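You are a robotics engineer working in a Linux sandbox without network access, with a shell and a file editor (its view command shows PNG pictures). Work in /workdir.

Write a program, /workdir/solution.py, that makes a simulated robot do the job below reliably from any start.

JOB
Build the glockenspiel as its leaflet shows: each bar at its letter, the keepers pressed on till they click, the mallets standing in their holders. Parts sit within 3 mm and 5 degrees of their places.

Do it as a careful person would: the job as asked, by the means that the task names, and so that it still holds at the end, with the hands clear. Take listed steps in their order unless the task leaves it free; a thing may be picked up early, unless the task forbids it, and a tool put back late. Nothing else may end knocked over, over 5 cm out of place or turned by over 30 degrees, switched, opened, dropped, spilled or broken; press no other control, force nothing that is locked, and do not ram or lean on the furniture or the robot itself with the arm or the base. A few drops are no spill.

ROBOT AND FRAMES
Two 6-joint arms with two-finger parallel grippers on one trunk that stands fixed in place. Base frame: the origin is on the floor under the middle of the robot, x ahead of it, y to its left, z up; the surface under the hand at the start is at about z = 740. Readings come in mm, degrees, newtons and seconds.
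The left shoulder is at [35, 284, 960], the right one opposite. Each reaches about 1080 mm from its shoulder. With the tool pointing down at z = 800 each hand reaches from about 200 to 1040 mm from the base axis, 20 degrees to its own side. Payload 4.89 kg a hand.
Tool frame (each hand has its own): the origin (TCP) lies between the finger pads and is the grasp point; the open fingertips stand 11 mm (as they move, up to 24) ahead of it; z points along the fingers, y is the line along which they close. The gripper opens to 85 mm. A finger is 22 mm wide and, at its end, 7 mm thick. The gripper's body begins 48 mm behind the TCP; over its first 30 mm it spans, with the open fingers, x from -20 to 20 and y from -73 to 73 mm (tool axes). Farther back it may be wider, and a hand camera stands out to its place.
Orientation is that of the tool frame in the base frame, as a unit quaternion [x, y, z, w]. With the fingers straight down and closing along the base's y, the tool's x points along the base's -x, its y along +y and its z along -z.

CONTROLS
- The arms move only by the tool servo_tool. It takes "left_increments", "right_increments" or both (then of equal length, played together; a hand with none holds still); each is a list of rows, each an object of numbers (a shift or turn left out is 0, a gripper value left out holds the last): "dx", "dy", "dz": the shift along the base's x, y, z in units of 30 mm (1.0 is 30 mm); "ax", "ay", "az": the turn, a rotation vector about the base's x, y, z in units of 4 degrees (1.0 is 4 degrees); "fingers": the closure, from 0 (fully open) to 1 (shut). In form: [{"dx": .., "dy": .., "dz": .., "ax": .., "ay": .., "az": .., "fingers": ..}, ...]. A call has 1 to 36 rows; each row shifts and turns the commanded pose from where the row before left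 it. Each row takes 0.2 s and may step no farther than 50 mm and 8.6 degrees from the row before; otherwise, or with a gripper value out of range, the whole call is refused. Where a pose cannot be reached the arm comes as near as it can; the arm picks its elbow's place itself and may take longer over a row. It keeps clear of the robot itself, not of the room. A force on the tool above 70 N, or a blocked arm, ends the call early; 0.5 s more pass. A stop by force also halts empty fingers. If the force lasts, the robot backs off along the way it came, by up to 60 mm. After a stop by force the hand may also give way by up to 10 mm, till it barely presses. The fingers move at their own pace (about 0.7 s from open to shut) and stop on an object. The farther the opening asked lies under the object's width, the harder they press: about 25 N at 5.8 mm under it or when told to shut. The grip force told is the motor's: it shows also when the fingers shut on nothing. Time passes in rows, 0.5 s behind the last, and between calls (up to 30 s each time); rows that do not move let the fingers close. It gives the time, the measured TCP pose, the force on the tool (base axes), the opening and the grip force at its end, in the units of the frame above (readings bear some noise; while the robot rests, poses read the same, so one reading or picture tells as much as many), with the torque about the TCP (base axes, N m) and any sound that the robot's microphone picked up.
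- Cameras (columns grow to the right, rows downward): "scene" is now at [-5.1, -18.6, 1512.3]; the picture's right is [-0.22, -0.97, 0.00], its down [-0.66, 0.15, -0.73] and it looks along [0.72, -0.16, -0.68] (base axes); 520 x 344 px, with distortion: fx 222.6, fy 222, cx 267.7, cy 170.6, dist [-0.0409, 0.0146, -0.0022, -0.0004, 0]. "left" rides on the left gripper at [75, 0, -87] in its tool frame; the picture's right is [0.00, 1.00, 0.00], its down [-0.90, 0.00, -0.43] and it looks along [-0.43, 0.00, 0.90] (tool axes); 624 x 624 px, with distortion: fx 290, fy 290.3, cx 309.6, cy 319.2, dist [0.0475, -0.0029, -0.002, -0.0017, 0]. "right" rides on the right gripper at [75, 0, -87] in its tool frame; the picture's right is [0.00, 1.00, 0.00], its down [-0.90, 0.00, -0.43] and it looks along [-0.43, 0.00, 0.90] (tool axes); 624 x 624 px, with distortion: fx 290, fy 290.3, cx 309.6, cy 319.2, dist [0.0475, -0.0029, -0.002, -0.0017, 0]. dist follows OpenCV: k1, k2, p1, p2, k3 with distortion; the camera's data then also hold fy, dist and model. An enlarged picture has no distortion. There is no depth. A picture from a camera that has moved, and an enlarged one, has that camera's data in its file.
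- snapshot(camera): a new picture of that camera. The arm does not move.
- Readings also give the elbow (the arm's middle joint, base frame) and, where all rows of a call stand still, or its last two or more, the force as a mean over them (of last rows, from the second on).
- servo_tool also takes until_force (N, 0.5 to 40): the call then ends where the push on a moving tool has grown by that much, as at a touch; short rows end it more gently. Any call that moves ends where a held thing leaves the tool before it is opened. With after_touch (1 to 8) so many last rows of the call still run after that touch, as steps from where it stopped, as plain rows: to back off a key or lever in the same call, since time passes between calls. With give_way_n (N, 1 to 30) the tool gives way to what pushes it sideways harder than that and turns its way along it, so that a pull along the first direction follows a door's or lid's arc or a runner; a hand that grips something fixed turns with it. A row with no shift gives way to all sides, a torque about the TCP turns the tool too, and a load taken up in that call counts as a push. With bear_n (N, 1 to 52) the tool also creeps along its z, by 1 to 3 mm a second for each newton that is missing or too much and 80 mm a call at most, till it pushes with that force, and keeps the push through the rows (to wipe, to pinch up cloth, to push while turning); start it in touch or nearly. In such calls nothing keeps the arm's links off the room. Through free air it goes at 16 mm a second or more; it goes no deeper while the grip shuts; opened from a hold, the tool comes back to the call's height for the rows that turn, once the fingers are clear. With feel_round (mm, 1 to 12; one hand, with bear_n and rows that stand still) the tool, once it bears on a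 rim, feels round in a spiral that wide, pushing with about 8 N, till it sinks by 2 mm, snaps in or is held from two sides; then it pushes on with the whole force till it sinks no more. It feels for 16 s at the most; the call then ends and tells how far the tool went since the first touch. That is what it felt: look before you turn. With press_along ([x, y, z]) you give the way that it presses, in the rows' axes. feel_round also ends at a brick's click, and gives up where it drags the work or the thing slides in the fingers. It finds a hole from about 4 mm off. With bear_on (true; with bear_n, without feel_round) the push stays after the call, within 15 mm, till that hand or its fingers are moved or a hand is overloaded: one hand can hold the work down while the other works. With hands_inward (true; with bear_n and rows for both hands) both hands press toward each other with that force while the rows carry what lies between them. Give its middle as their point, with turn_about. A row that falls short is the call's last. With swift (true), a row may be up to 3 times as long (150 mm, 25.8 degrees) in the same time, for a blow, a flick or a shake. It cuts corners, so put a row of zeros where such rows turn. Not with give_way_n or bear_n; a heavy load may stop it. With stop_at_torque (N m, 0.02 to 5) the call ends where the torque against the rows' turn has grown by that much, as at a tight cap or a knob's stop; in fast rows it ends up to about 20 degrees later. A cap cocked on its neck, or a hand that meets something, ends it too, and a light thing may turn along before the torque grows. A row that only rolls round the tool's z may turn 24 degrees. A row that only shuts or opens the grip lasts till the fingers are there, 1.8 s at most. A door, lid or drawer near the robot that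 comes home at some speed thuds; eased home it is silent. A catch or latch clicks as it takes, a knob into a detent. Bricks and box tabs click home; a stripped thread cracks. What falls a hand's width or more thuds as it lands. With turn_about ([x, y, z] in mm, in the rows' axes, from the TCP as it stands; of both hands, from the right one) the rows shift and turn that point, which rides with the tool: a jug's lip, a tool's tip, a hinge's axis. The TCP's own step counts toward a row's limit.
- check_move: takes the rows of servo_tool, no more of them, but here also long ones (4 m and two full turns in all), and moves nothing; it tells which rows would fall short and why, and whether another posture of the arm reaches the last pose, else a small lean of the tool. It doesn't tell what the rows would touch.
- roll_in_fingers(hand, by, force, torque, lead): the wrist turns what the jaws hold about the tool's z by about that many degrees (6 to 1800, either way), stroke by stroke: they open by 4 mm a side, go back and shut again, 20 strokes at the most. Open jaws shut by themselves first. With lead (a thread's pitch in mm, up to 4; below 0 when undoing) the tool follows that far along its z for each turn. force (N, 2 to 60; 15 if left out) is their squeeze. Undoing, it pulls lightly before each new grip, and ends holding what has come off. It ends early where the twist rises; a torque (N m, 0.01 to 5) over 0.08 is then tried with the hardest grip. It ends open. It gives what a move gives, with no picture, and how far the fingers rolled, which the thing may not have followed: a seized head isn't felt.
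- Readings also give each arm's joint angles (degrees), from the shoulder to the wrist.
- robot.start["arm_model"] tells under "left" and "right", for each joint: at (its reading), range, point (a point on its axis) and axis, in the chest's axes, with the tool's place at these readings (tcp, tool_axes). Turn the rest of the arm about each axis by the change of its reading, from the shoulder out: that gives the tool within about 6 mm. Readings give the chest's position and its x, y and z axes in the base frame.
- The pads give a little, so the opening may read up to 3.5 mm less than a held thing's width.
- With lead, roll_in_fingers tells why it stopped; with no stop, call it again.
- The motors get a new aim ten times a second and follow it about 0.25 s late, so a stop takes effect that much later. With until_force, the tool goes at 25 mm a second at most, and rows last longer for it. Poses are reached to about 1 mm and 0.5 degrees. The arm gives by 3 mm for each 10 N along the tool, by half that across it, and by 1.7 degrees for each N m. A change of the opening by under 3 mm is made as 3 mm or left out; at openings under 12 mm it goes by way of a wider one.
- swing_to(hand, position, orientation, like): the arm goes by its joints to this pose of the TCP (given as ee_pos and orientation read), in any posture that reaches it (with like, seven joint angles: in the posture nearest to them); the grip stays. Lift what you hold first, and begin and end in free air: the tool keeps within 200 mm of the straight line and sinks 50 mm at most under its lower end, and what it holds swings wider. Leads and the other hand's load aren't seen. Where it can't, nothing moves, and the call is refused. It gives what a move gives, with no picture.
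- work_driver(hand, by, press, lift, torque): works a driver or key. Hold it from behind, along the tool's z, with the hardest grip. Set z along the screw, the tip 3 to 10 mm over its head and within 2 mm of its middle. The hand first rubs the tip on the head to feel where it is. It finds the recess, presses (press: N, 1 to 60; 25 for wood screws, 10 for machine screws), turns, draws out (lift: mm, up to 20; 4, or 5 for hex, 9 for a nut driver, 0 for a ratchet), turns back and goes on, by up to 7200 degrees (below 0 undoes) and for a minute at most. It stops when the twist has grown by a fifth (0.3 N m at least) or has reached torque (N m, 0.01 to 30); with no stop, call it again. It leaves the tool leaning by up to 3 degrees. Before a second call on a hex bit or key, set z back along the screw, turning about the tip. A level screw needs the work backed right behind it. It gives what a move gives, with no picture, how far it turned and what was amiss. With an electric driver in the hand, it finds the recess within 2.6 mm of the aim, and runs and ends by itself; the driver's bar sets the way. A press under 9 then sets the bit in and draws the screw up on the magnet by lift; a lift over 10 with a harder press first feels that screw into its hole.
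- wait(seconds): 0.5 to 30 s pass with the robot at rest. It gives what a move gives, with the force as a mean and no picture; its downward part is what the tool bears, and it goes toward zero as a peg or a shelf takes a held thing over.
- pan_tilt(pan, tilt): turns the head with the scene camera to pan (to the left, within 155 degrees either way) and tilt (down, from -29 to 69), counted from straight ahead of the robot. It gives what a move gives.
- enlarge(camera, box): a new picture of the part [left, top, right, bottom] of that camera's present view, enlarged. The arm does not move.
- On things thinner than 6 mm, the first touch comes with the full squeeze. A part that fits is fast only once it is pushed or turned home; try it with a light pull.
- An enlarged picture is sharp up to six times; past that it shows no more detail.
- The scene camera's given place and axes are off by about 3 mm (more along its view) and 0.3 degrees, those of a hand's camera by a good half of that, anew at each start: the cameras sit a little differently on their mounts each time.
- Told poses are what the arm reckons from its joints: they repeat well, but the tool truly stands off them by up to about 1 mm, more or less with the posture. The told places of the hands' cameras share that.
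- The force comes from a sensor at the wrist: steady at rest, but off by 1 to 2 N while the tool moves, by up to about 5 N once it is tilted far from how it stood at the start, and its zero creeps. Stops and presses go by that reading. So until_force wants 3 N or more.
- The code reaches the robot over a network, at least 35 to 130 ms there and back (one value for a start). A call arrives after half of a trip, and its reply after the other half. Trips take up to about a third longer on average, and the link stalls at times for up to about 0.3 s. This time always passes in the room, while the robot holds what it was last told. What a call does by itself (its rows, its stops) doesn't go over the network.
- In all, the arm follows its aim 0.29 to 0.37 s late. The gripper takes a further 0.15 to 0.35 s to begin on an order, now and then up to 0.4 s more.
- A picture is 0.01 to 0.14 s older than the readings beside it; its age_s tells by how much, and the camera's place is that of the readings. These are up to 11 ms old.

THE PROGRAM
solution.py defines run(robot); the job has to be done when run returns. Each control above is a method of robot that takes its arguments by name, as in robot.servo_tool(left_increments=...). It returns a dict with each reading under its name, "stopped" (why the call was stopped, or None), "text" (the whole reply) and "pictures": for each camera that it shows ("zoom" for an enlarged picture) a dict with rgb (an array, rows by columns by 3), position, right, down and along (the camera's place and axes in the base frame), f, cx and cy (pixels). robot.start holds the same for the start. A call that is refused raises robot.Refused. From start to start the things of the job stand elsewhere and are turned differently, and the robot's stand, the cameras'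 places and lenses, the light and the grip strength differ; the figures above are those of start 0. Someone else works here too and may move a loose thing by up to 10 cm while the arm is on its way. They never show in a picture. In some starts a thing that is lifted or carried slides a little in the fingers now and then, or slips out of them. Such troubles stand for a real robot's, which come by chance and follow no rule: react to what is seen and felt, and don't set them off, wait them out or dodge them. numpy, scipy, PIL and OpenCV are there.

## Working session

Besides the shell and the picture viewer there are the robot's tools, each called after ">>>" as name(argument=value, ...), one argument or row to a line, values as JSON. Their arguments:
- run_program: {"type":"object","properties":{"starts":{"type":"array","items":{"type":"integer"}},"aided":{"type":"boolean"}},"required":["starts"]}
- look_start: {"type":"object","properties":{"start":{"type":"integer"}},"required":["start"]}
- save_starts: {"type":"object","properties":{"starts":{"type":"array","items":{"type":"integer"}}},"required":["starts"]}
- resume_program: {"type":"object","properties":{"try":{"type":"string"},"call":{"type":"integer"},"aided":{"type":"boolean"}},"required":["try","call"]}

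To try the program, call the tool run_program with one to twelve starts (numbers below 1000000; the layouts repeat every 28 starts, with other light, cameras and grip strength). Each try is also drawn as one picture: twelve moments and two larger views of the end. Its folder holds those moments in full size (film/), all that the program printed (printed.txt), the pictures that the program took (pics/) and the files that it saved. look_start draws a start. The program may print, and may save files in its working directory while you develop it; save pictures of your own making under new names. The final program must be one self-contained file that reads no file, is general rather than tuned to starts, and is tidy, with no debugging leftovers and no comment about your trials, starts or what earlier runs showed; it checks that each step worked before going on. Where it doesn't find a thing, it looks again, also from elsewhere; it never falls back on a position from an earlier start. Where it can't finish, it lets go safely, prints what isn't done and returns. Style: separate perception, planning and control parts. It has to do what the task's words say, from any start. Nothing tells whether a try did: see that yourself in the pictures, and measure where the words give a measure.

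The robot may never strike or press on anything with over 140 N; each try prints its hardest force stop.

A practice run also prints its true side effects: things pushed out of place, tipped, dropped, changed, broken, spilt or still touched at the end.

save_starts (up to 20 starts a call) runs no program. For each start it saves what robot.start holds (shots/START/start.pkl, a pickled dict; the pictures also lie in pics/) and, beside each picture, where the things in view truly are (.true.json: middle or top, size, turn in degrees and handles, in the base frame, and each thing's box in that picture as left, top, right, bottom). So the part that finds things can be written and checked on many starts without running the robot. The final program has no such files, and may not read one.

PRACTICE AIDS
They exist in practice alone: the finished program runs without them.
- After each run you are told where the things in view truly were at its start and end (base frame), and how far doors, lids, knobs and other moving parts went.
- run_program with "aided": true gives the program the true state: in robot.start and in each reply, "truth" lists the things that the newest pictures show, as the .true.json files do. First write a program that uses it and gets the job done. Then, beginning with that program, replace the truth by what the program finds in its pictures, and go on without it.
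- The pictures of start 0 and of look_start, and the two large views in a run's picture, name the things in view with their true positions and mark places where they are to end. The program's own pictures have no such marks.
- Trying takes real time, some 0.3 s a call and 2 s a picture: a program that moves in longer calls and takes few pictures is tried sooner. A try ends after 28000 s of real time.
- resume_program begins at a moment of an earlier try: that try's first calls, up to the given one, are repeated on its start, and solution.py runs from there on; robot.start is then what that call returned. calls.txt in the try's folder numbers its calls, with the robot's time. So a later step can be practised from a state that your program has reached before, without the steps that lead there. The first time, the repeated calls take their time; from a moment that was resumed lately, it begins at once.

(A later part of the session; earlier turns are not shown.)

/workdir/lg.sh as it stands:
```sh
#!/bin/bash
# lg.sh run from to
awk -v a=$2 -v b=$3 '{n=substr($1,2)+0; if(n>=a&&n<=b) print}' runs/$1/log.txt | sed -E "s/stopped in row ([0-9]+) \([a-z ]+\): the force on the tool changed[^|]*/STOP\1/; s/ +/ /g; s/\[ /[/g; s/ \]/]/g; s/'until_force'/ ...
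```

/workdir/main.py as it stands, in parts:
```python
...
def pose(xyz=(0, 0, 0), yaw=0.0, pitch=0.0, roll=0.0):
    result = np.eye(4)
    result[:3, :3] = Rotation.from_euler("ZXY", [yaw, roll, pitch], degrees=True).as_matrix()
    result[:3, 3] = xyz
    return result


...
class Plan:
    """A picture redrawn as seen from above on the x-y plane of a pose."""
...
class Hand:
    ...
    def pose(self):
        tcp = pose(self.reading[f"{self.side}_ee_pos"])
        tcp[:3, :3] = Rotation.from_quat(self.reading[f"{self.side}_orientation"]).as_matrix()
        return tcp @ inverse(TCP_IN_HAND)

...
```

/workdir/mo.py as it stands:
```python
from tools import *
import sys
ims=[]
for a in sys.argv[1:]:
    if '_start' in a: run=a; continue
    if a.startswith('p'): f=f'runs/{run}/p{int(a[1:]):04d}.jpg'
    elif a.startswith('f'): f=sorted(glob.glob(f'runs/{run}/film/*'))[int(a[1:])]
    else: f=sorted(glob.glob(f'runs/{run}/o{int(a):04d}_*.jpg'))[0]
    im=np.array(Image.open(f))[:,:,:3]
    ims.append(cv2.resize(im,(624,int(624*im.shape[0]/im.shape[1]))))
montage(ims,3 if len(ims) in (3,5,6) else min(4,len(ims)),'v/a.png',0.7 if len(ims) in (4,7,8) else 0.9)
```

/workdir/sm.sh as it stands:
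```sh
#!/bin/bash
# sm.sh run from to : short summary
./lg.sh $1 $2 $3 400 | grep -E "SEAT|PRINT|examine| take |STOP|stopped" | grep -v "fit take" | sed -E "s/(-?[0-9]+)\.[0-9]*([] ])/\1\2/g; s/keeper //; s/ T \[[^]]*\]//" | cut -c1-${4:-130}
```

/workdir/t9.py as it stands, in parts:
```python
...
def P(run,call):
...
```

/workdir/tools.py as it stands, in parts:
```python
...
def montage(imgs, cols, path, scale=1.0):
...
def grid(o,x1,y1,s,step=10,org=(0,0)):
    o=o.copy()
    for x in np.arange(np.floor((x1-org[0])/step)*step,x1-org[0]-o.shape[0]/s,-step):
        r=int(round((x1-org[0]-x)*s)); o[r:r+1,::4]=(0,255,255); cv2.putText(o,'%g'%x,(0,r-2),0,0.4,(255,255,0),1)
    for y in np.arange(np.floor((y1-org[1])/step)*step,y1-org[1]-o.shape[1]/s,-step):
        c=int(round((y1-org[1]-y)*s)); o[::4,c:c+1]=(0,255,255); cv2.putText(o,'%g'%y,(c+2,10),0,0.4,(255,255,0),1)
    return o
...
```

```bash
cd /workdir && ./lg.sh 025_start4 40 130 170 | grep -v "^\S* *r 1 {}" | head -70
```

```text
[42] r 10 {uf: 7} [48.0 -0.0 24.2 87.4 0.1 -0.] F [0. 0.1 1.3] T [-1.3 0. 0.3] gap 8.4 24.7 STOP10
[46] track True [890.9 -245.8 760.4 -0.0]
[47] SEAT near felt strip t 99.6
[49] fit grounded felt strip s0.7 [-127.6 -18. -8.0 89.9 0. -0.] d [-0.2 -0.0 -0.0 -0. 0. 0.0] off 0.2
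[49] examine felt strip [-126.5 -18.2 -9.3] s0.8 -> [-127.6 -18. -8.0 89.9 0. -0.]
[49] take right cost 4 [-127.6 -18. -7.5 89.9 0. -0.] -> [-49. -0. 24.5 92.7 0. 0.]
[51] fit take felt strip s0.5 [-128.1 -18. -7.8 90.0 -0.0 -0.] d [0. 0.4 0.2 0. -0.0 0.0] off 0.6
[54] r 15 {uf: 5} [-128.0 -18.3 -7.0 90.1 0. 0.] F [0.1 -0.2 0.] T [0.2 0. 0.] gap 17.6 0.0 
[56] r 4 {uf: 12} [-127.9 -18.1 8.5 90.1 0. 0.] F [0. 0.1 -0.6] T [-0.1 -0.1 -0.2] gap 8.4 25.0 
[58] track True [891.1 -245.7 760.2 -0.0]
[59] fit fit_held felt strip s0.4 [-116.1 -0.3 67.5 93.0 -0.1 -0.3] d [-0. -0.5 0.0 0. -0.1 0.2] off 1.1
[61] r 10 {uf: 7} [-49.7 -0.2 27.1 92.9 -0.4 0.3] F [0.3 -0.3 1.6] T [2.5 0.8 0.2] gap 8.4 24.4 STOP10
[64] r 10 {uf: 7} [-49.4 0.9 26.8 93.0 -0.2 -0.0] F [0.5 -0.4 0.9] T [0.8 -0.1 0.] gap 8.4 24.7 STOP10
[69] r 10 {uf: 7} [-49.3 -2.2 26.8 92.7 -0.3 -0.0] F [-0.2 0. 1.2] T [0.2 -0.2 0.2] gap 8.4 25.1 STOP10
[74] r 10 {uf: 7} [-49.0 2.0 26.8 92.7 -0.2 0.0] F [0.3 -0.1 1.4] T [0.4 0. 0.2] gap 8.4 24.7 STOP10
[77] r 10 {uf: 7} [-49.2 -2.0 26.8 92.8 -0.0 -0.2] F [-0.1 -0.2 1.1] T [2. 0.2 0.2] gap 8.4 24.4 STOP10
[81] r 10 {uf: 7} [-48.3 -0.4 26.7 92.7 -0.1 -0.1] F [-0.1 0.3 0.9] T [0.1 -0.4 0.] gap 8.4 24.6 STOP10
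[85] r 10 {uf: 7} [-50.4 -0.0 26.8 92.9 -0.0 -0.0] F [-0.2 0.1 0.9] T [0.7 -0.5 0.4] gap 8.4 24.3 STOP10
[88] r 10 {uf: 7} [-48.4 0.4 26.9 92.9 -0.0 -0.0] F [0.5 -0.6 1.1] T [0.7 0.4 0.1] gap 8.4 25.0 STOP10
[90] r 10 {uf: 7} [-50.2 0.8 26.8 92.9 -0.0 -0.0] F [0.3 -0.1 0.9] T [0.5 -0.2 -0.1] gap 8.4 24.9 STOP10
[93] r 10 {uf: 7} [-48.9 -1.6 26.6 92.9 -0.0 -0.0] F [0.7 -0.3 0.8] T [-0.3 0.8 -0.3] gap 8.4 24.7 STOP10
[96] r 10 {uf: 7} [-50.5 -1.3 26.8 92.9 -0.0 -0.0] F [0.7 0. 0.7] T [0.1 0.4 0.] gap 8.4 25.2 STOP10
[98] track True [891.5 -245.9 760.1 -0.0]
[99] fit fit_held felt strip s0.4 [-115.5 0.2 66.4 92.3 0.5 0.3] d [-0. -0.8 -0.2 0.0 0.3 -0.3] off 2.1
[101] r 10 {uf: 7} [-50.0 -0.5 27.0 92.9 -0.1 -0.] F [0.3 -0.7 0.6] T [-0.8 0.2 0.1] gap 8.4 24.4 STOP10
[105] r 10 {uf: 7} [-50.9 0.3 26.9 92.9 -0.1 -0.] F [0.1 -0.2 1.3] T [-0.5 0. -0.1] gap 8.4 25.3 STOP10
[109] r 10 {uf: 7} [-50.2 -1.9 26.8 92.9 -0.1 -0.] F [0.1 -0.2 1.3] T [-1.2 0. 0.] gap 8.4 24.5 STOP10
[112] r 10 {uf: 7} [-50.4 1.1 26.9 92.9 -0.1 -0.] F [0. -0.5 1.1] T [-1.2 0. -0.1] gap 8.4 25.1 STOP10
[115] r 10 {uf: 7} [-50.2 -2.6 26.7 92.9 -0.1 -0.] F [0.7 0.3 1.] T [-0.1 0.3 0.] gap 8.4 24.5 STOP10
[118] r 10 {uf: 7} [-49.4 -0.7 26.9 92.9 -0.1 -0.] F [0.1 -0.6 1.1] T [0.7 -0.2 -0.3] gap 8.4 24.9 STOP10
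[121] r 10 {uf: 7} [-50.9 -0.5 27.1 92.9 -0.1 -0.] F [0.3 0.6 1.1] T [-1.7 0.1 0.1] gap 8.4 25.1 STOP10
[124] r 10 {uf: 7} [-49.1 0.2 26.8 92.9 -0.1 -0.] F [0.3 -0.3 1.] T [-1.4 0.4 -0.1] gap 8.4 24.3 STOP10
[127] r 10 {uf: 7} [-50.7 0.8 26.9 92.9 -0.1 -0.] F [0.3 -0.4 1.] T [-0.5 0.2 -0.2] gap 8.4 25.2 STOP10
[130] r 10 {uf: 7} [-49.4 -1.7 26.7 92.9 -0.1 -0.] F [0.2 -0.4 1.1] T [-0.9 0.5 -0.3] gap 8.4 24.5 STOP10
```

```bash
cd /workdir && ./lg.sh 025_start4 131 215 170 | grep -v -E "STOP10$" | head -40; ./lg.sh 025_start4 185 215 170 | tail -22; python3 mo.py 025_start4 51 59 99
```

```text
[133] r 10 {uf: 7} [-51.1 -1.2 29.3 92.8 0.1 -0.1] F [-0.1 -0.1 1.5] T [-1.6 -0.5 0.1] gap 8.4 24.6 STOP9
[135] track True [891.3 -245.5 759.9 -0.0]
[136] fit fit_held felt strip s0.4 [-115.9 -0.4 67.1 93.2 -0.7 -0.] d [-0. 0.4 -0.1 -0.0 -0.1 0.2] off 1.0
[169] r 10 {uf: 7} [-50.8 -1.6 28.7 92.7 0. -0.1] F [0.6 -0.1 0.] T [-0.1 0.4 -0.1] gap 8.4 24.8 STOP8
[169] PRINT near felt strip: it does not go in
[172] fit fit_held felt strip s0.4 [-128.3 -19.7 67.5 -90.0 -0.5 -0.0] d [-0. 1.4 0.0 -0.0 -0.2 0.0] off 1.6
[174] r 13 {uf: 3} [-129.9 -19.6 -6.8 -89.9 0.3 0.] F [0.5 -0.5 1.1] T [-0.6 0.6 -0.1] gap 8.4 25.1 STOP13
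[175] r 1 {} [-129.9 -19.6 -6.8 -89.9 0.4 -0.0] F [0.3 -0.2 0.5] T [0.2 0.4 -0.1] gap 17.6 0.1 
[178] track True [891.2 -245.6 760.2 -0.0]
[180] fit grounded felt strip s0.6 [-129.3 -50.1 -8.0 90.0 -0. -0.] d [-0.2 -0.0 -0.0 -0. -0. 0.0] off 0.3
[180] examine felt strip [-129.9 -19.9 -8.2] s1.0 -> [-129.3 -50.1 -8.0 90.0 -0. -0.]
[180] take right cost 4 [-129.3 -50.1 -7.5 -89.9 0. 0.] -> [-49. 0. 24.5 -87.2 0. 0.]
[182] fit take felt strip s0.6 [-129.2 -50.1 -7.7 -89.9 -0.0 0.] d [0. 0.0 0.3 0. -0.0 -0.0] off 0.3
[184] r 16 {uf: 5} [-128.7 -50.1 -7.7 -90.1 -0.1 0.] F [0.6 -0.5 0.6] T [0.8 0.4 0.] gap 17.6 0.0 
[185] r 1 {} [-128.7 -50.2 -7.7 -90.1 -0.1 0.] F [0.4 -0.3 0.4] T [0.5 0.5 -0.1] gap 8.4 24.8 
[186] r 4 {uf: 12} [-129.1 -50.1 8.1 -90.1 0. 0.] F [0.5 -0.3 0.] T [0.4 0.5 -0.2] gap 8.4 24.6 
[188] track True [891.2 -245.7 760.0 -0.0]
[189] fit fit_held felt strip s0.4 [-107.0 0.8 66.8 -87.4 0.4 0.0] d [-0. 0.6 -0.2 -0.0 0.4 -0.1] off 1.3
[193] r 10 {uf: 7} [-49.1 1.3 24.3 -87.5 -0.2 -0.2] F [-0.5 -0.8 6.2] T [3.9 0.9 0.1] gap 8.4 25.4 
[194] r 1 {} [-49.1 1.2 24.4 -87.5 -0.2 -0.2] F [0.3 -0.2 0.6] T [0.5 0.3 0.1] gap 17.6 0.0 
[197] track True [891.3 -245.7 760.3 -0.0]
[198] SEAT low C bar t 343.2
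[202] fit grounded low C bar s0.8 [-62.1 268.0 -2.7 89.9 0. 0.] d [0.0 -0.0 -0.2 0. 0. 0.0] off 0.1
[202] examine low C bar [-61.9 268.0 -2.9] s0.7 -> [-62.1 268.0 -2.7 89.9 0. 0.]
[202] take right cost 4 [-62.1 268.0 -6.7 89.9 0. 0.] -> [0. 133. 27.5 -0. 0. 0.]
[204] fit take low C bar s0.9 [-62.0 268.4 -2.7 89.9 0.1 0.] d [0.3 -0.0 0.0 0. 0.1 -0.0] off 0.4
[208] r 16 {uf: 5} [-61.9 268.8 -7.4 90.1 0.0 -0.2] F [0.7 0. 0.2] T [0.1 1. 0.1] gap 32.4 0.1 
[210] r 1 {} [-61.9 268.7 -6.0 90.1 0.0 -0.2] F [0.4 -0.2 0.7] T [0.4 0.4 0.2] gap 24.8 24.7 
[211] r 4 {uf: 12} [-62.0 268.7 10.0 90.1 0.0 -0.2] F [0.1 0.2 -0.6] T [-0.1 -0.2 0.] gap 24.8 24.8 
[213] track True [891.1 -246.1 759.9 -0.0]
[214] fit fit_held low C bar s0.8 [-35.3 132.3 64.9 0.3 0.0 0.1] d [1.5 -0.7 0.2 0.2 0.1 0.2] off 2.0
[185] r 1 {} [-128.7 -50.2 -7.7 -90.1 -0.1 0.] F [0.4 -0.3 0.4] T [0.5 0.5 -0.1] gap 8.4 24.8 
[186] r 4 {uf: 12} [-129.1 -50.1 8.1 -90.1 0. 0.] F [0.5 -0.3 0.] T [0.4 0.5 -0.2] gap 8.4 24.6 
[188] track True [891.2 -245.7 760.0 -0.0]
[189] fit fit_held felt strip s0.4 [-107.0 0.8 66.8 -87.4 0.4 0.0] d [-0. 0.6 -0.2 -0.0 0.4 -0.1] off 1.3
[191] r 10 {uf: 7} [-49.6 -0.7 26.4 -87.5 -0.7 -0.1] F [0.3 0.1 1.6] T [-1.6 0.1 0.1] gap 8.4 24.7 STOP10
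[193] r 10 {uf: 7} [-49.1 1.3 24.3 -87.5 -0.2 -0.2] F [-0.5 -0.8 6.2] T [3.9 0.9 0.1] gap 8.4 25.4 
[194] r 1 {} [-49.1 1.2 24.4 -87.5 -0.2 -0.2] F [0.3 -0.2 0.6] T [0.5 0.3 0.1] gap 17.6 0.0 
[197] track True [891.3 -245.7 760.3 -0.0]
[198] SEAT low C bar t 343.2
[202] fit grounded low C bar s0.8 [-62.1 268.0 -2.7 89.9 0. 0.] d [0.0 -0.0 -0.2 0. 0. 0.0] off 0.1
[202] examine low C bar [-61.9 268.0 -2.9] s0.7 -> [-62.1 268.0 -2.7 89.9 0. 0.]
[202] take right cost 4 [-62.1 268.0 -6.7 89.9 0. 0.] -> [0. 133. 27.5 -0. 0. 0.]
[204] fit take low C bar s0.9 [-62.0 268.4 -2.7 89.9 0.1 0.] d [0.3 -0.0 0.0 0. 0.1 -0.0] off 0.4
[208] r 16 {uf: 5} [-61.9 268.8 -7.4 90.1 0.0 -0.2] F [0.7 0. 0.2] T [0.1 1. 0.1] gap 32.4 0.1 
[210] r 1 {} [-61.9 268.7 -6.0 90.1 0.0 -0.2] F [0.4 -0.2 0.7] T [0.4 0.4 0.2] gap 24.8 24.7 
[211] r 4 {uf: 12} [-62.0 268.7 10.0 90.1 0.0 -0.2] F [0.1 0.2 -0.6] T [-0.1 -0.2 0.] gap 24.8 24.8 
[213] track True [891.1 -246.1 759.9 -0.0]
[214] fit fit_held low C bar s0.8 [-35.3 132.3 64.9 0.3 0.0 0.1] d [1.5 -0.7 0.2 0.2 0.1 0.2] off 2.0
```

View /workdir/v/a.png

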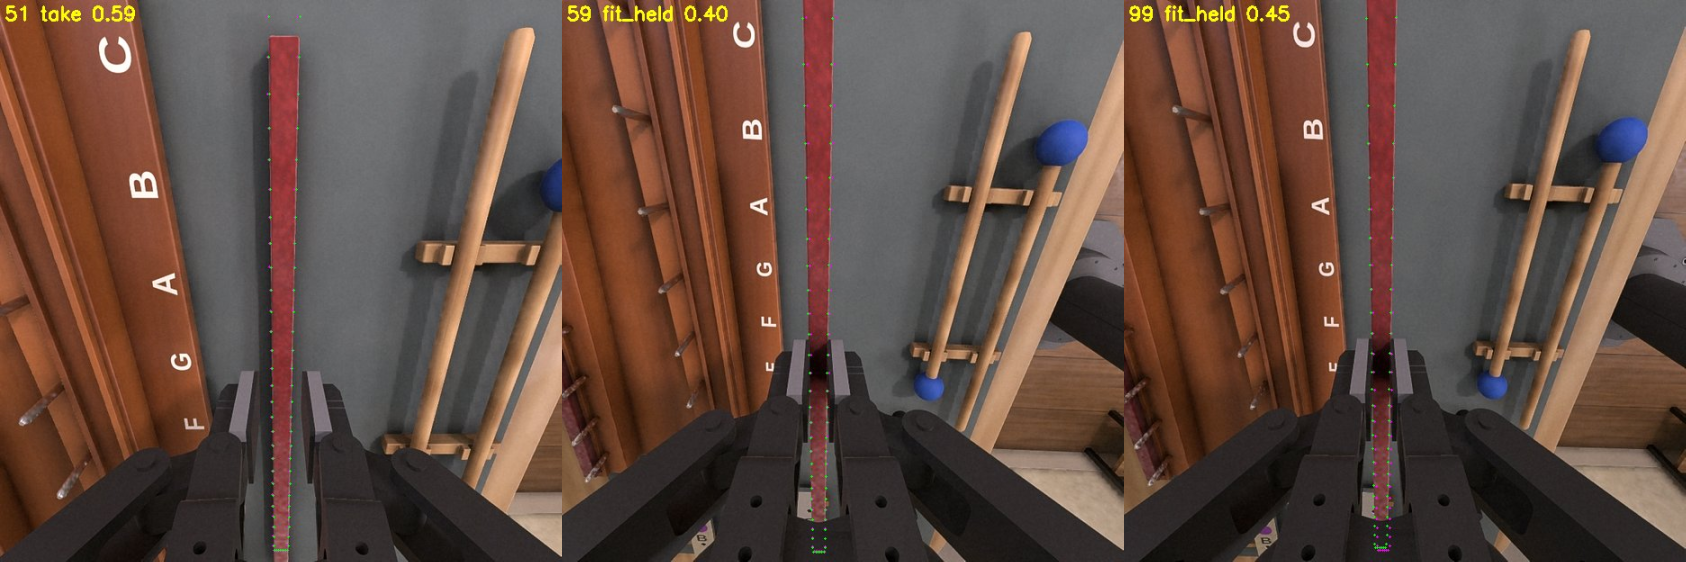

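```bash
cd /workdir && for k in "felt" "bar" "keeper" "mallet"; do echo $k; cat runs/02[3-5]*/log.txt | grep "fit take" | grep "$k" | grep -o " s[01]\.[0-9]*" | tr -d ' s' | sort -n | awk '{a[NR]=$1} END{for(i=1;i<=NR&&i<=22;i++) printf "%s ",a[i]; print "... med",a[int(NR/2)],"n",NR}'; done; for k in "felt" "bar" "keeper"; do echo held $k; cat runs/02[3-5]*/log.txt | grep "fit fit_held" | grep "$k" | grep -o " s[01]\.[0-9]*" | tr -d ' s' | sort -n | awk '{a[NR]=$1} END{for(i=1;i<=NR&&i<=22;i++) printf "%s ",a[i]; print "... med",a[int(NR/2)],"n",NR}'; done; grep -H -B1 -A6 "no longer" runs/02[3-5]*/log.txt | grep -E "fit take|examine" | cut -c1-170
```

```text
felt
0.42 0.43 0.47 0.48 0.48 0.48 0.49 0.49 0.52 0.52 0.52 0.53 0.55 0.56 0.56 0.56 0.56 0.57 0.57 0.58 0.58 0.59 ... med 0.58 n 42
bar
0.05 0.46 0.48 0.49 0.67 0.68 0.68 0.69 0.69 0.69 0.69 0.70 0.70 0.70 0.70 0.70 0.70 0.70 0.70 0.71 0.71 0.71 ... med 0.80 n 184
keeper
0.08 0.12 0.13 0.43 0.55 0.68 0.68 0.68 0.74 0.74 0.77 0.79 0.79 0.81 0.82 0.82 0.82 0.83 0.84 0.84 0.88 0.89 ... med 0.96 n 163
mallet
0.49 0.50 0.52 0.53 0.54 0.55 0.55 0.57 0.58 0.58 0.59 0.59 0.61 0.62 0.62 0.63 0.66 0.66 0.66 0.66 0.67 0.67 ... med 0.66 n 35
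held felt
0.19 0.22 0.22 0.26 0.27 0.28 0.28 0.29 0.30 0.30 0.30 0.31 0.31 0.31 0.31 0.32 0.32 0.33 0.34 0.34 0.35 0.36 ... med 0.36 n 45
held bar
0.33 0.36 0.43 0.51 0.51 0.52 0.52 0.53 0.53 0.54 0.55 0.55 0.55 0.56 0.56 0.57 0.57 0.57 0.58 0.58 0.59 0.59 ... med 0.69 n 172
held keeper
0.47 0.50 0.55 0.56 0.56 0.56 0.57 0.58 0.59 0.59 0.59 0.60 0.61 0.61 0.61 0.61 0.61 0.62 0.62 0.64 0.64 0.65 ... med 0.75 n 147
runs/023_start18/log.txt-[308]   fit take keeper s0.08 [-237.97  248.91   -6.02    2.74    0.      0.  ] d [-1.    0.01 -0.04 -0.    0.    0.  ] off 0.8
runs/023_start18/log.txt-[312]   examine keeper [-231.18  309.2    -5.1 ] s0.77 -> [-231.21  309.35   -5.99    2.55    0.      0.  ]
runs/023_start18/log.txt-[314]   fit take keeper s0.96 [-231.02  309.49   -5.79    2.56    0.      0.  ] d [0.2  0.14 0.21 0.   0.   0.01] off 0.3
runs/024_start23/log.txt-[398]   fit take keeper s0.12 [-241.89 -238.42   -5.96    0.21    0.     -0.  ] d [ 0.62  0.68  0.03 -0.    0.   -0.01] off 0.9
runs/024_start23/log.txt-[402]   examine keeper [-158.61 -315.2    -4.86] s0.94 -> [-158.68 -315.31   -5.99    0.37    0.      0.  ]
runs/024_start23/log.txt-[404]   fit take keeper s0.99 [-158.54 -315.48   -5.86    0.33    0.      0.  ] d [ 0.15 -0.17  0.13  0.    0.   -0.05] off 0.3
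runs/025_start15/log.txt-[334]   fit take keeper s0.13 [-164.85  214.18   -5.99    0.26    0.      0.  ] d [-0.05  0.16 -0.01  0.   -0.   -0.  ] off 0.2
runs/025_start15/log.txt-[338]   examine keeper [-223.21  239.47   -5.8 ] s0.88 -> [-223.43  239.15   -5.99    0.27    0.      0.  ]
runs/025_start15/log.txt-[340]   fit take keeper s0.95 [-223.32  238.79   -5.78  -14.72    0.      0.  ] d [ 0.2  -0.31  0.21  0.    0.    0.  ] off 0.4
runs/025_start5/log.txt-[158]   fit take E bar s0.05 [-130.18  -17.84  -10.45   89.68   -0.     -0.  ] d [ 0.15  0.38  0.03 -0.   -0.01  0.15] off 0.6
runs/025_start5/log.txt-[164]   examine E bar [-109.57  -72.81  -10.5 ] s0.67 -> [-109.53  -73.05  -10.39   90.13    0.     -0.  ]
runs/025_start5/log.txt-[166]   fit take E bar s0.83 [-109.25  -73.31  -10.54  -89.88    0.26   -0.02] d [ 0.26  0.28 -0.15 -0.02  0.26 -0.  ] off 0.4
```

```bash
cd /workdir && for r in 023_start2 023_start8 024_start15 025_start15 024_start5 025_start5; do echo == $r; grep -n -E "slipped|left the tool" runs/$r/log.txt | grep PRINT | cut -d: -f1 | while read n; do sed -n "$((n-4)),$((n+8))p" runs/$r/log.txt | grep -E "take [lr]|PRINT|examine|'until_force': 12|left the tool" | sed -E "s/ +/ /g; s/\.([0-9])[0-9]/.\1/g" | cut -c1-150; done; done
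```

```text
== 023_start2
[113] r 4 {'until_force': 12} [ -6.8 -304.4 9.9 89.8 -9.7 0.0] F [ 0.3 -0.7 0. ] T [ 1.2 0.1 -0.3] gap 0.0 31.9 stopped in row 4 (right hand): the hel
[113] PRINT D bar: the D bar slipped out of the fingers
[121] examine D bar [ -5.9 -305.6 -2.5] s0.8 -> [ -6.2 -305.4 -2.6 89.7 -0. -0. ]
[121] take right cost 8 [ -6.2 -305.4 -6.6 89.7 -10. -0. ] -> [ 0. 95. 27.5 -0. -10. 0. ]
[228] r 4 {'until_force': 12} [ -4.6 268.9 13.4 89.7 -25.1 -13. ] F [ 0.1 -0.1 0. ] T [1. 0. 0.] gap 0.0 31.7 stopped in row 4 (right hand): the held 
[228] PRINT B bar: the B bar slipped out of the fingers
[237] examine B bar [ -1.7 264.6 -3.2] s0.8 -> [ -1.8 264.7 -2.9 91.6 -0. 0. ]
[237] take left cost 44 [ -2.1 276.7 -3. -88.3 -25. -13. ] -> [-12. -95. 31.4 -0. -25. -13. ]
== 023_start8
[36] r 4 {'until_force': 12} [-164.6 -18.6 10.7 90.1 -9.9 0.0] F [-0.2 -0.1 -0.2] T [-0.4 -0.2 -0.2] gap 8.4 25.1 
[37] r 8 {} [-149.8 -15.8 71.3 89.7 -10.2 -3.2] F [-0.5 -0.6 0.2] T [ 0.4 -0.6 -0.1] gap 0.0 20.1 stopped in row 5 (right hand): the held thing left t
[37] PRINT far felt strip: a move was stopped: stopped in row 5 (right hand): the held thing left the tool; the commanded pose is now the measured one
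[43] examine felt strip [-127.2 -20.4 -9.0] s0.8 -> [-127.7 -18.8 -8.0 90.0 0. -0. ]
[43] take right cost 34 [-127.7 -18.8 -5.6 90.0 -10. -0. ] -> [ 48.1 0.0 27.6 87.2 -10. -20. ]
[185] r 4 {'until_force': 12} [ -4.0 -307.3 9. 89.8 -24.8 0.1] F [-0.5 -0.6 0.5] T [-0.3 -0.4 -0.6] gap 0.0 20.4 stopped in row 4 (right hand): the he
[185] PRINT D bar: the D bar slipped out of the fingers
[193] examine D bar [ -1.7 -306.0 -3.1] s0.8 -> [ -2.1 -305.9 -2.6 89.5 -0. -0. ]
[193] take right cost 16 [ -2.1 -305.9 -6.6 89.5 -25. -0. ] -> [ 0. 95. 27.5 -0. -25. 0. ]
[308] l 4 {'until_force': 12} [ -6.2 270.6 9.8 90.3 -0.1 -0. ] F [-0.1 -0.1 0.3] T [ 0.2 -0.3 0. ] gap 0.0 19.7 stopped in row 4 (left hand): the held
[308] PRINT B bar: the B bar slipped out of the fingers
[316] examine B bar [ -3.4 267.1 -2.6] s0.8 -> [ -3.8 266.7 -2.7 90.1 -0. 0. ]
[316] take left cost 22 [ -3.8 266.7 -6.7 -89.8 0. -0. ] -> [-130. -20. -14.5 -90. 0. 0. ]
== 024_start15
[114] r 4 {'until_force': 12} [ -4.2 -306.2 10.2 89.8 -9.8 0.1 ] F [0.1 0.6 0.4] T [-0.7 0.2 -0.3] gap 0.0 30.3 stopped in row 4 (right hand): the hel
[114] PRINT D bar: the D bar slipped out of the fingers
[122] examine D bar [ -4.8 -306. -2.6] s0.7 -> [ -5.5 -306.0 -2.6 89.1 0. -0. ]
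[122] take right cost 8 [ -5.5 -306.0 -6.6 89.1 -10. -0. ] -> [ 0. 95. 27.5 -0. -10. 0. ]
== 025_start15
[133] l 4 {'until_force': 12} [ 52.3 268.7 14.2 -90.1 -25.1 16.1] F [-0.8 -1. -1.7] T [ 0.3 -1.5 0.6] gap 0.0 31.1 stopped in row 4 (left hand): the h
[133] PRINT E bar: the E bar slipped out of the fingers
[142] examine E bar [ 54.1 269.4 -1.7] s0.7 -> [ 54.2 269.6 -2.2 89.1 -0.0 -0. ]
[142] take left cost 64 [ 54.2 269.6 -1.8 -90.8 -24.9 16. ] -> [-62.4 268. -1.6 -90.0 -24.9 16. ]
== 024_start5
[314] r 4 {'until_force': 12} [-173.6 322.1 10.2 0.4 -24.8 -0.1] F [-0.3 -0.3 -1.2] T [ 0.4 -1. -0.1] gap 11.3 28.0 
[315] r 12 {} [-52.2 141.3 69.4 11.7 -25.0 -0.0] F [-0.4 0. -0.5] T [ 0.2 -0.7 -0.2] gap 0.0 22.4 stopped in row 10 (right hand): the held thing left 
[315] PRINT keeper of D: a move was stopped: stopped in row 10 (right hand): the held thing left the tool; the commanded pose is now the measured one
[332] examine keeper [-232.4 264.2 -3.6] s0.8 -> [-232.6 264.2 -5.9 0.2 0. 0. ]
[332] take right cost 10 [-228.6 264.2 -5.8 0.2 -25. 0. ] -> [ 45.5 96.0 41.3 15. -25. 0. ]
== 025_start5
[128] l 4 {'until_force': 12} [ 50.7 267.7 10.8 -89.9 -20.2 10.2] F [ 0. 0.4 -1.1] T [-0.7 0. -0.7] gap 25.7 27.7 
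[129] l 14 {} [ 41.0 251.6 61.9 -89.9 -20.2 10.2] F [ 0.9 0.4 -0.4] T [-0.6 1.4 -1. ] gap 0.0 22.3 stopped in row 4 (left hand): the held thing left t
[129] PRINT E bar: a move was stopped: stopped in row 4 (left hand): the held thing left the tool; the commanded pose is now the measured one
[139] examine E bar [ 55.1 268.8 -1.2] s0.7 -> [ 55.0 268.7 -2.2 88.7 0. 0. ]
[139] take left cost 67 [ 55.0 268.7 -3. -91.2 -25. 13. ] -> [-130. -20. -11.2 -90. -25. 13. ]
```

```bash
cd /workdir && cat tools.py | head -60; cat e0.py; grep -n -E "^\[[0-9]+\] cal" runs/025_start0/log.txt; ls runs/025_start0/p00[0-3]*.jpg | tr '\n' ' '; tail -5 runs/024_start5/log.txt | cut -c1-200; tail -3 runs/024_start5/printed.txt
```

```text
import pickle, json, numpy as np, cv2, glob, os
from PIL import Image
def montage(imgs, cols, path, scale=1.0):
    imgs=[cv2.resize(np.ascontiguousarray(i),None,fx=scale,fy=scale,interpolation=cv2.INTER_AREA if scale<1 else cv2.INTER_CUBIC) for i in imgs]
    h=max(i.shape[0] for i in imgs); w=max(i.shape[1] for i in imgs)
    rows=(len(imgs)+cols-1)//cols
    M=np.zeros((rows*h,cols*w,3),np.uint8)
    for k,i in enumerate(imgs):
        if i.ndim==2: i=np.dstack([i]*3)
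        M[k//cols*h:k//cols*h+i.shape[0],k%cols*w:k%cols*w+i.shape[1]]=i
    Image.fromarray(M).save(path)
def start(s): return pickle.load(open(f'shots/{s}/start.pkl','rb'))
def truth(s):
    out={}
    for c in ('scene','left','right'):
        for t in json.load(open(f'shots/{s}/pics/000_{c}.true.json'))['things']:
            out[(t['name'],tuple(t['centre']))]=t
    return list(out.values())
def loadpic(run,n):
    f=glob.glob(f'{run}/pics/{n:03d}_*.png')[0] if isinstance(n,int) else f'{run}/pics/{n}.png'
    d=json.load(open(f[:-4]+'.json')); d['rgb']=np.array(Image.open(f))[:,:,:3]
    return d
def proj(p,X):
    X=np.asarray(X,float); d=X-np.array(p['position'])
    z=d@np.array(p['along']); x=d@np.array(p['right'])/z; y=d@np.array(p['down'])/z
    if 'dist' in p:
        k1,k2,p1,p2,k3=p['dist']; r2=x*x+y*y; g=1+k1*r2+k2*r2*r2+k3*r2**3
        x,y=x*g+2*p1*x*y+p2*(r2+2*x*x), y*g+p1*(r2+2*y*y)+2*p2*x*y
    return np.stack([p['f']*x+p['cx'],p.get('fy',p['f'])*y+p['cy']],-1)-0.5
def ortho(p,x0,x1,y0,y1,z,s=4):
    xs=np.arange(x1,x0,-1/s); ys=np.arange(y1,y0,-1/s)
    X=np.stack(np.broadcast_arrays(xs[:,None],ys[None,:],z),-1)
    uv=proj(p,X).astype(np.float32)
    return cv2.remap(p['rgb'],uv[...,0],uv[...,1],cv2.INTER_CUBIC)
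def ray(p,uv):
    uv=np.asarray(uv,float)+0.5
    x=(uv[...,0]-p['cx'])/p['f']; y=(uv[...,1]-p['cy'])/p.get('fy',p['f'])
    if 'dist' in p:
        q=cv2.undistortPoints(np.stack([x,y],-1).reshape(-1,1,2),np.eye(3),np.array(p['dist'],float)).reshape(x.shape+(2,)); x,y=q[...,0],q[...,1]
    d=x[...,None]*np.array(p['right'])+y[...,None]*np.array(p['down'])+np.array(p['along'])
    return d/np.linalg.norm(d,axis=-1,keepdims=True)
def onplane(p,uv,z):
    d=ray(p,uv); o=np.array(p['position']); return o+d*((z-o[2])/d[...,2])[...,None]
def tri(pairs):
    A=np.zeros((3,3)); b=np.zeros(3)
    for p,uv in pairs:
        d=ray(p,uv); M=np.eye(3)-np.outer(d,d); A+=M; b+=M@np.array(p['position'])
    X=np.linalg.solve(A,b)
    return X,[round(float(np.linalg.norm(np.cross(ray(p,uv),X-np.array(p['position'])))),2) for p,uv in pairs]
def grid(o,x1,y1,s,step=10,org=(0,0)):
    o=o.copy()
    for x in np.arange(np.floor((x1-org[0])/step)*step,x1-org[0]-o.shape[0]/s,-step):
        r=int(round((x1-org[0]-x)*s)); o[r:r+1,::4]=(0,255,255); cv2.putText(o,'%g'%x,(0,r-2),0,0.4,(255,255,0),1)
    for y in np.arange(np.floor((y1-org[1])/step)*step,y1-org[1]-o.shape[1]/s,-step):
        c=int(round((y1-org[1]-y)*s)); o[::4,c:c+1]=(0,255,255); cv2.putText(o,'%g'%y,(c+2,10),0,0.4,(255,255,0),1)
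    return o
np.set_printoptions(precision=2,suppress=True,linewidth=200)

2:[15] cal left [-0.13 -1.3  -1.13 -0.02 -0.02 -0.04] [1.29 1.23 1.45] [ 891.4  -245.04  760.09   -0.17    0.      0.  ]
3:[26] cal right [-0.46 -0.21 -2.59  0.03 -0.07 -0.08] [1.05 1.01 1.19] [ 891.84 -246.39  760.59   -0.02    0.      0.  ]
runs/025_start0/p0004.jpg runs/025_start0/p0007.jpg runs/025_start0/p0009.jpg runs/025_start0/p0011.jpg runs/025_start0/p0013.jpg runs/025_start0/p0015.jpg runs/025_start0/p0018.jpg runs/025_start0/p0020.jpg runs/025_start0/p0022.jpg runs/025_start0/p0024.jpg runs/025_start0/p0026.jpg runs/025_start0/p0028.jpg runs/025_start0/p0030.jpg runs/025_start0/p0032.jpg runs/025_start0/p0037.jpg runs/025_start0/p0038.jpg [447]   fit fit_held keeper s0.47 [-130.83  -97.81   69.12  -89.73   89.77   -0.34] d [-0.77  0.11 -1.61 -0.07 -0.22 -0.  ] off 1.7
[449]      r 13 {'until_force': 3} [-129.41 -102.39  -10.66    0.23   -0.34   -0.23] F [0.4 0.3 1. ] T [-0.4  1.   0.1] gap 12.5 27.7 stopped in row 12 (right hand): the force on the tool changed by a
[450]      r 1 {} [-129.41 -102.49  -10.56    0.23   -0.34   -0.23] F [0.5 0.  0.3] T [0.  1.2 0. ] gap 19.5 0.1 
[451] PRINT Stopped: the keeper of E could not be put in
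[452] PRINT Not done: keeper of E, keeper of F, keeper of G, keeper of A, keeper of B, keeper of high C, far mallet, near mallet
keeper of D: a move was stopped: stopped in row 10 (right hand): the held thing left the tool; the commanded pose is now the measured one
Stopped: the keeper of E could not be put in
Not done: keeper of E, keeper of F, keeper of G, keeper of A, keeper of B, keeper of high C, far mallet, near mallet
```

```bash
cd /workdir && cat > t17.py <<'E'
from t9 import *
run='025_start0'
fr=P(run,28).frame
ims=[]
for c,z in ((32,0),(22,0),(22,19)):
    p=P(run,c)
    pl=m.Plan(p,fr@m.pose((0,0,z)),110,215,0.4)
    im=np.clip(pl.rgb*1.4,0,255).astype(np.uint8)[::-1,::-1].copy()
    ims.append(grid(im,110,215,2.5,20))
montage(ims,1,'v/a.png',1.0)
E
python3 t17.py; ./sm.sh 024_start5 335 460
```

```text
[344] r 15 {uf: 7} [46 95 43 14 -25 -0] F [-0 0 1] gap 12 28 STOP15
[347] SEAT of E t 644.8
[349] examine [-96 203 -4] s0 -> [-95 203 -6 -114 90 0]
[349] take left cost 68 [-95 203 -9 -24 -0 0] -> [-160 60 -10 0 0 0]
[364] l 13 {uf: 3} [-158 59 -8 0 -0 -0] F [1 -0 2] gap 12 28 STOP11
[368] examine [-160 60 -6] s1 -> [-158 60 -6 -87 90 0]
[368] take right cost 58 [-158 60 -9 2 -0 -0] -> [-130 -100 -10 0 0 0]
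[378] r 13 {uf: 3} [-129 -98 -9 0 0 0] F [0 -0 1] gap 12 27 STOP11
[382] examine [-130 -100 -6] s1 -> [-128 -97 -6 -90 90 -0]
[382] take right cost 58 [-128 -97 -9 -0 0 0] -> [-130 -100 -10 0 -0 0]
[392] r 13 {uf: 3} [-129 -99 -11 0 0 -0] F [0 0 0] gap 12 27 STOP13
[396] examine [-130 -100 -6] s1 -> [-130 -98 -6 -89 90 -0]
[396] take right cost 58 [-130 -98 -9 0 0 0] -> [-130 -100 -10 0 0 0]
[406] r 13 {uf: 3} [-129 -99 -9 0 -0 -0] F [0 -0 1] gap 12 28 STOP12
[410] examine [-130 -100 -6] s1 -> [-129 -97 -6 -90 90 0]
[410] take right cost 58 [-129 -97 -9 0 -0 0] -> [-130 -100 -10 0 0 0]
[420] r 13 {uf: 3} [-130 -98 -10 0 -0 -0] F [1 0 1] gap 12 28 STOP11
[424] examine [-130 -100 -6] s1 -> [-130 -98 -6 -90 90 -0]
[424] take right cost 58 [-130 -98 -9 -0 0 0] -> [-130 -100 -10 0 0 0]
[434] r 13 {uf: 3} [-130 -101 -11 0 -0 -0] F [0 0 1] gap 12 27 STOP13
[438] examine [-130 -100 -6] s1 -> [-130 -101 -6 -89 90 -0]
[438] take right cost 58 [-130 -101 -9 0 0 0] -> [-130 -100 -10 0 0 0]
[449] r 13 {uf: 3} [-129 -102 -10 0 -0 -0] F [0 0 1] gap 12 27 STOP12
[451] PRINT Stopped: the of E could not be put in
[452] PRINT Not done: of E, keeper of F, keeper of G, keeper of A, keeper of B, keeper of high C, far mallet, near mallet
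```

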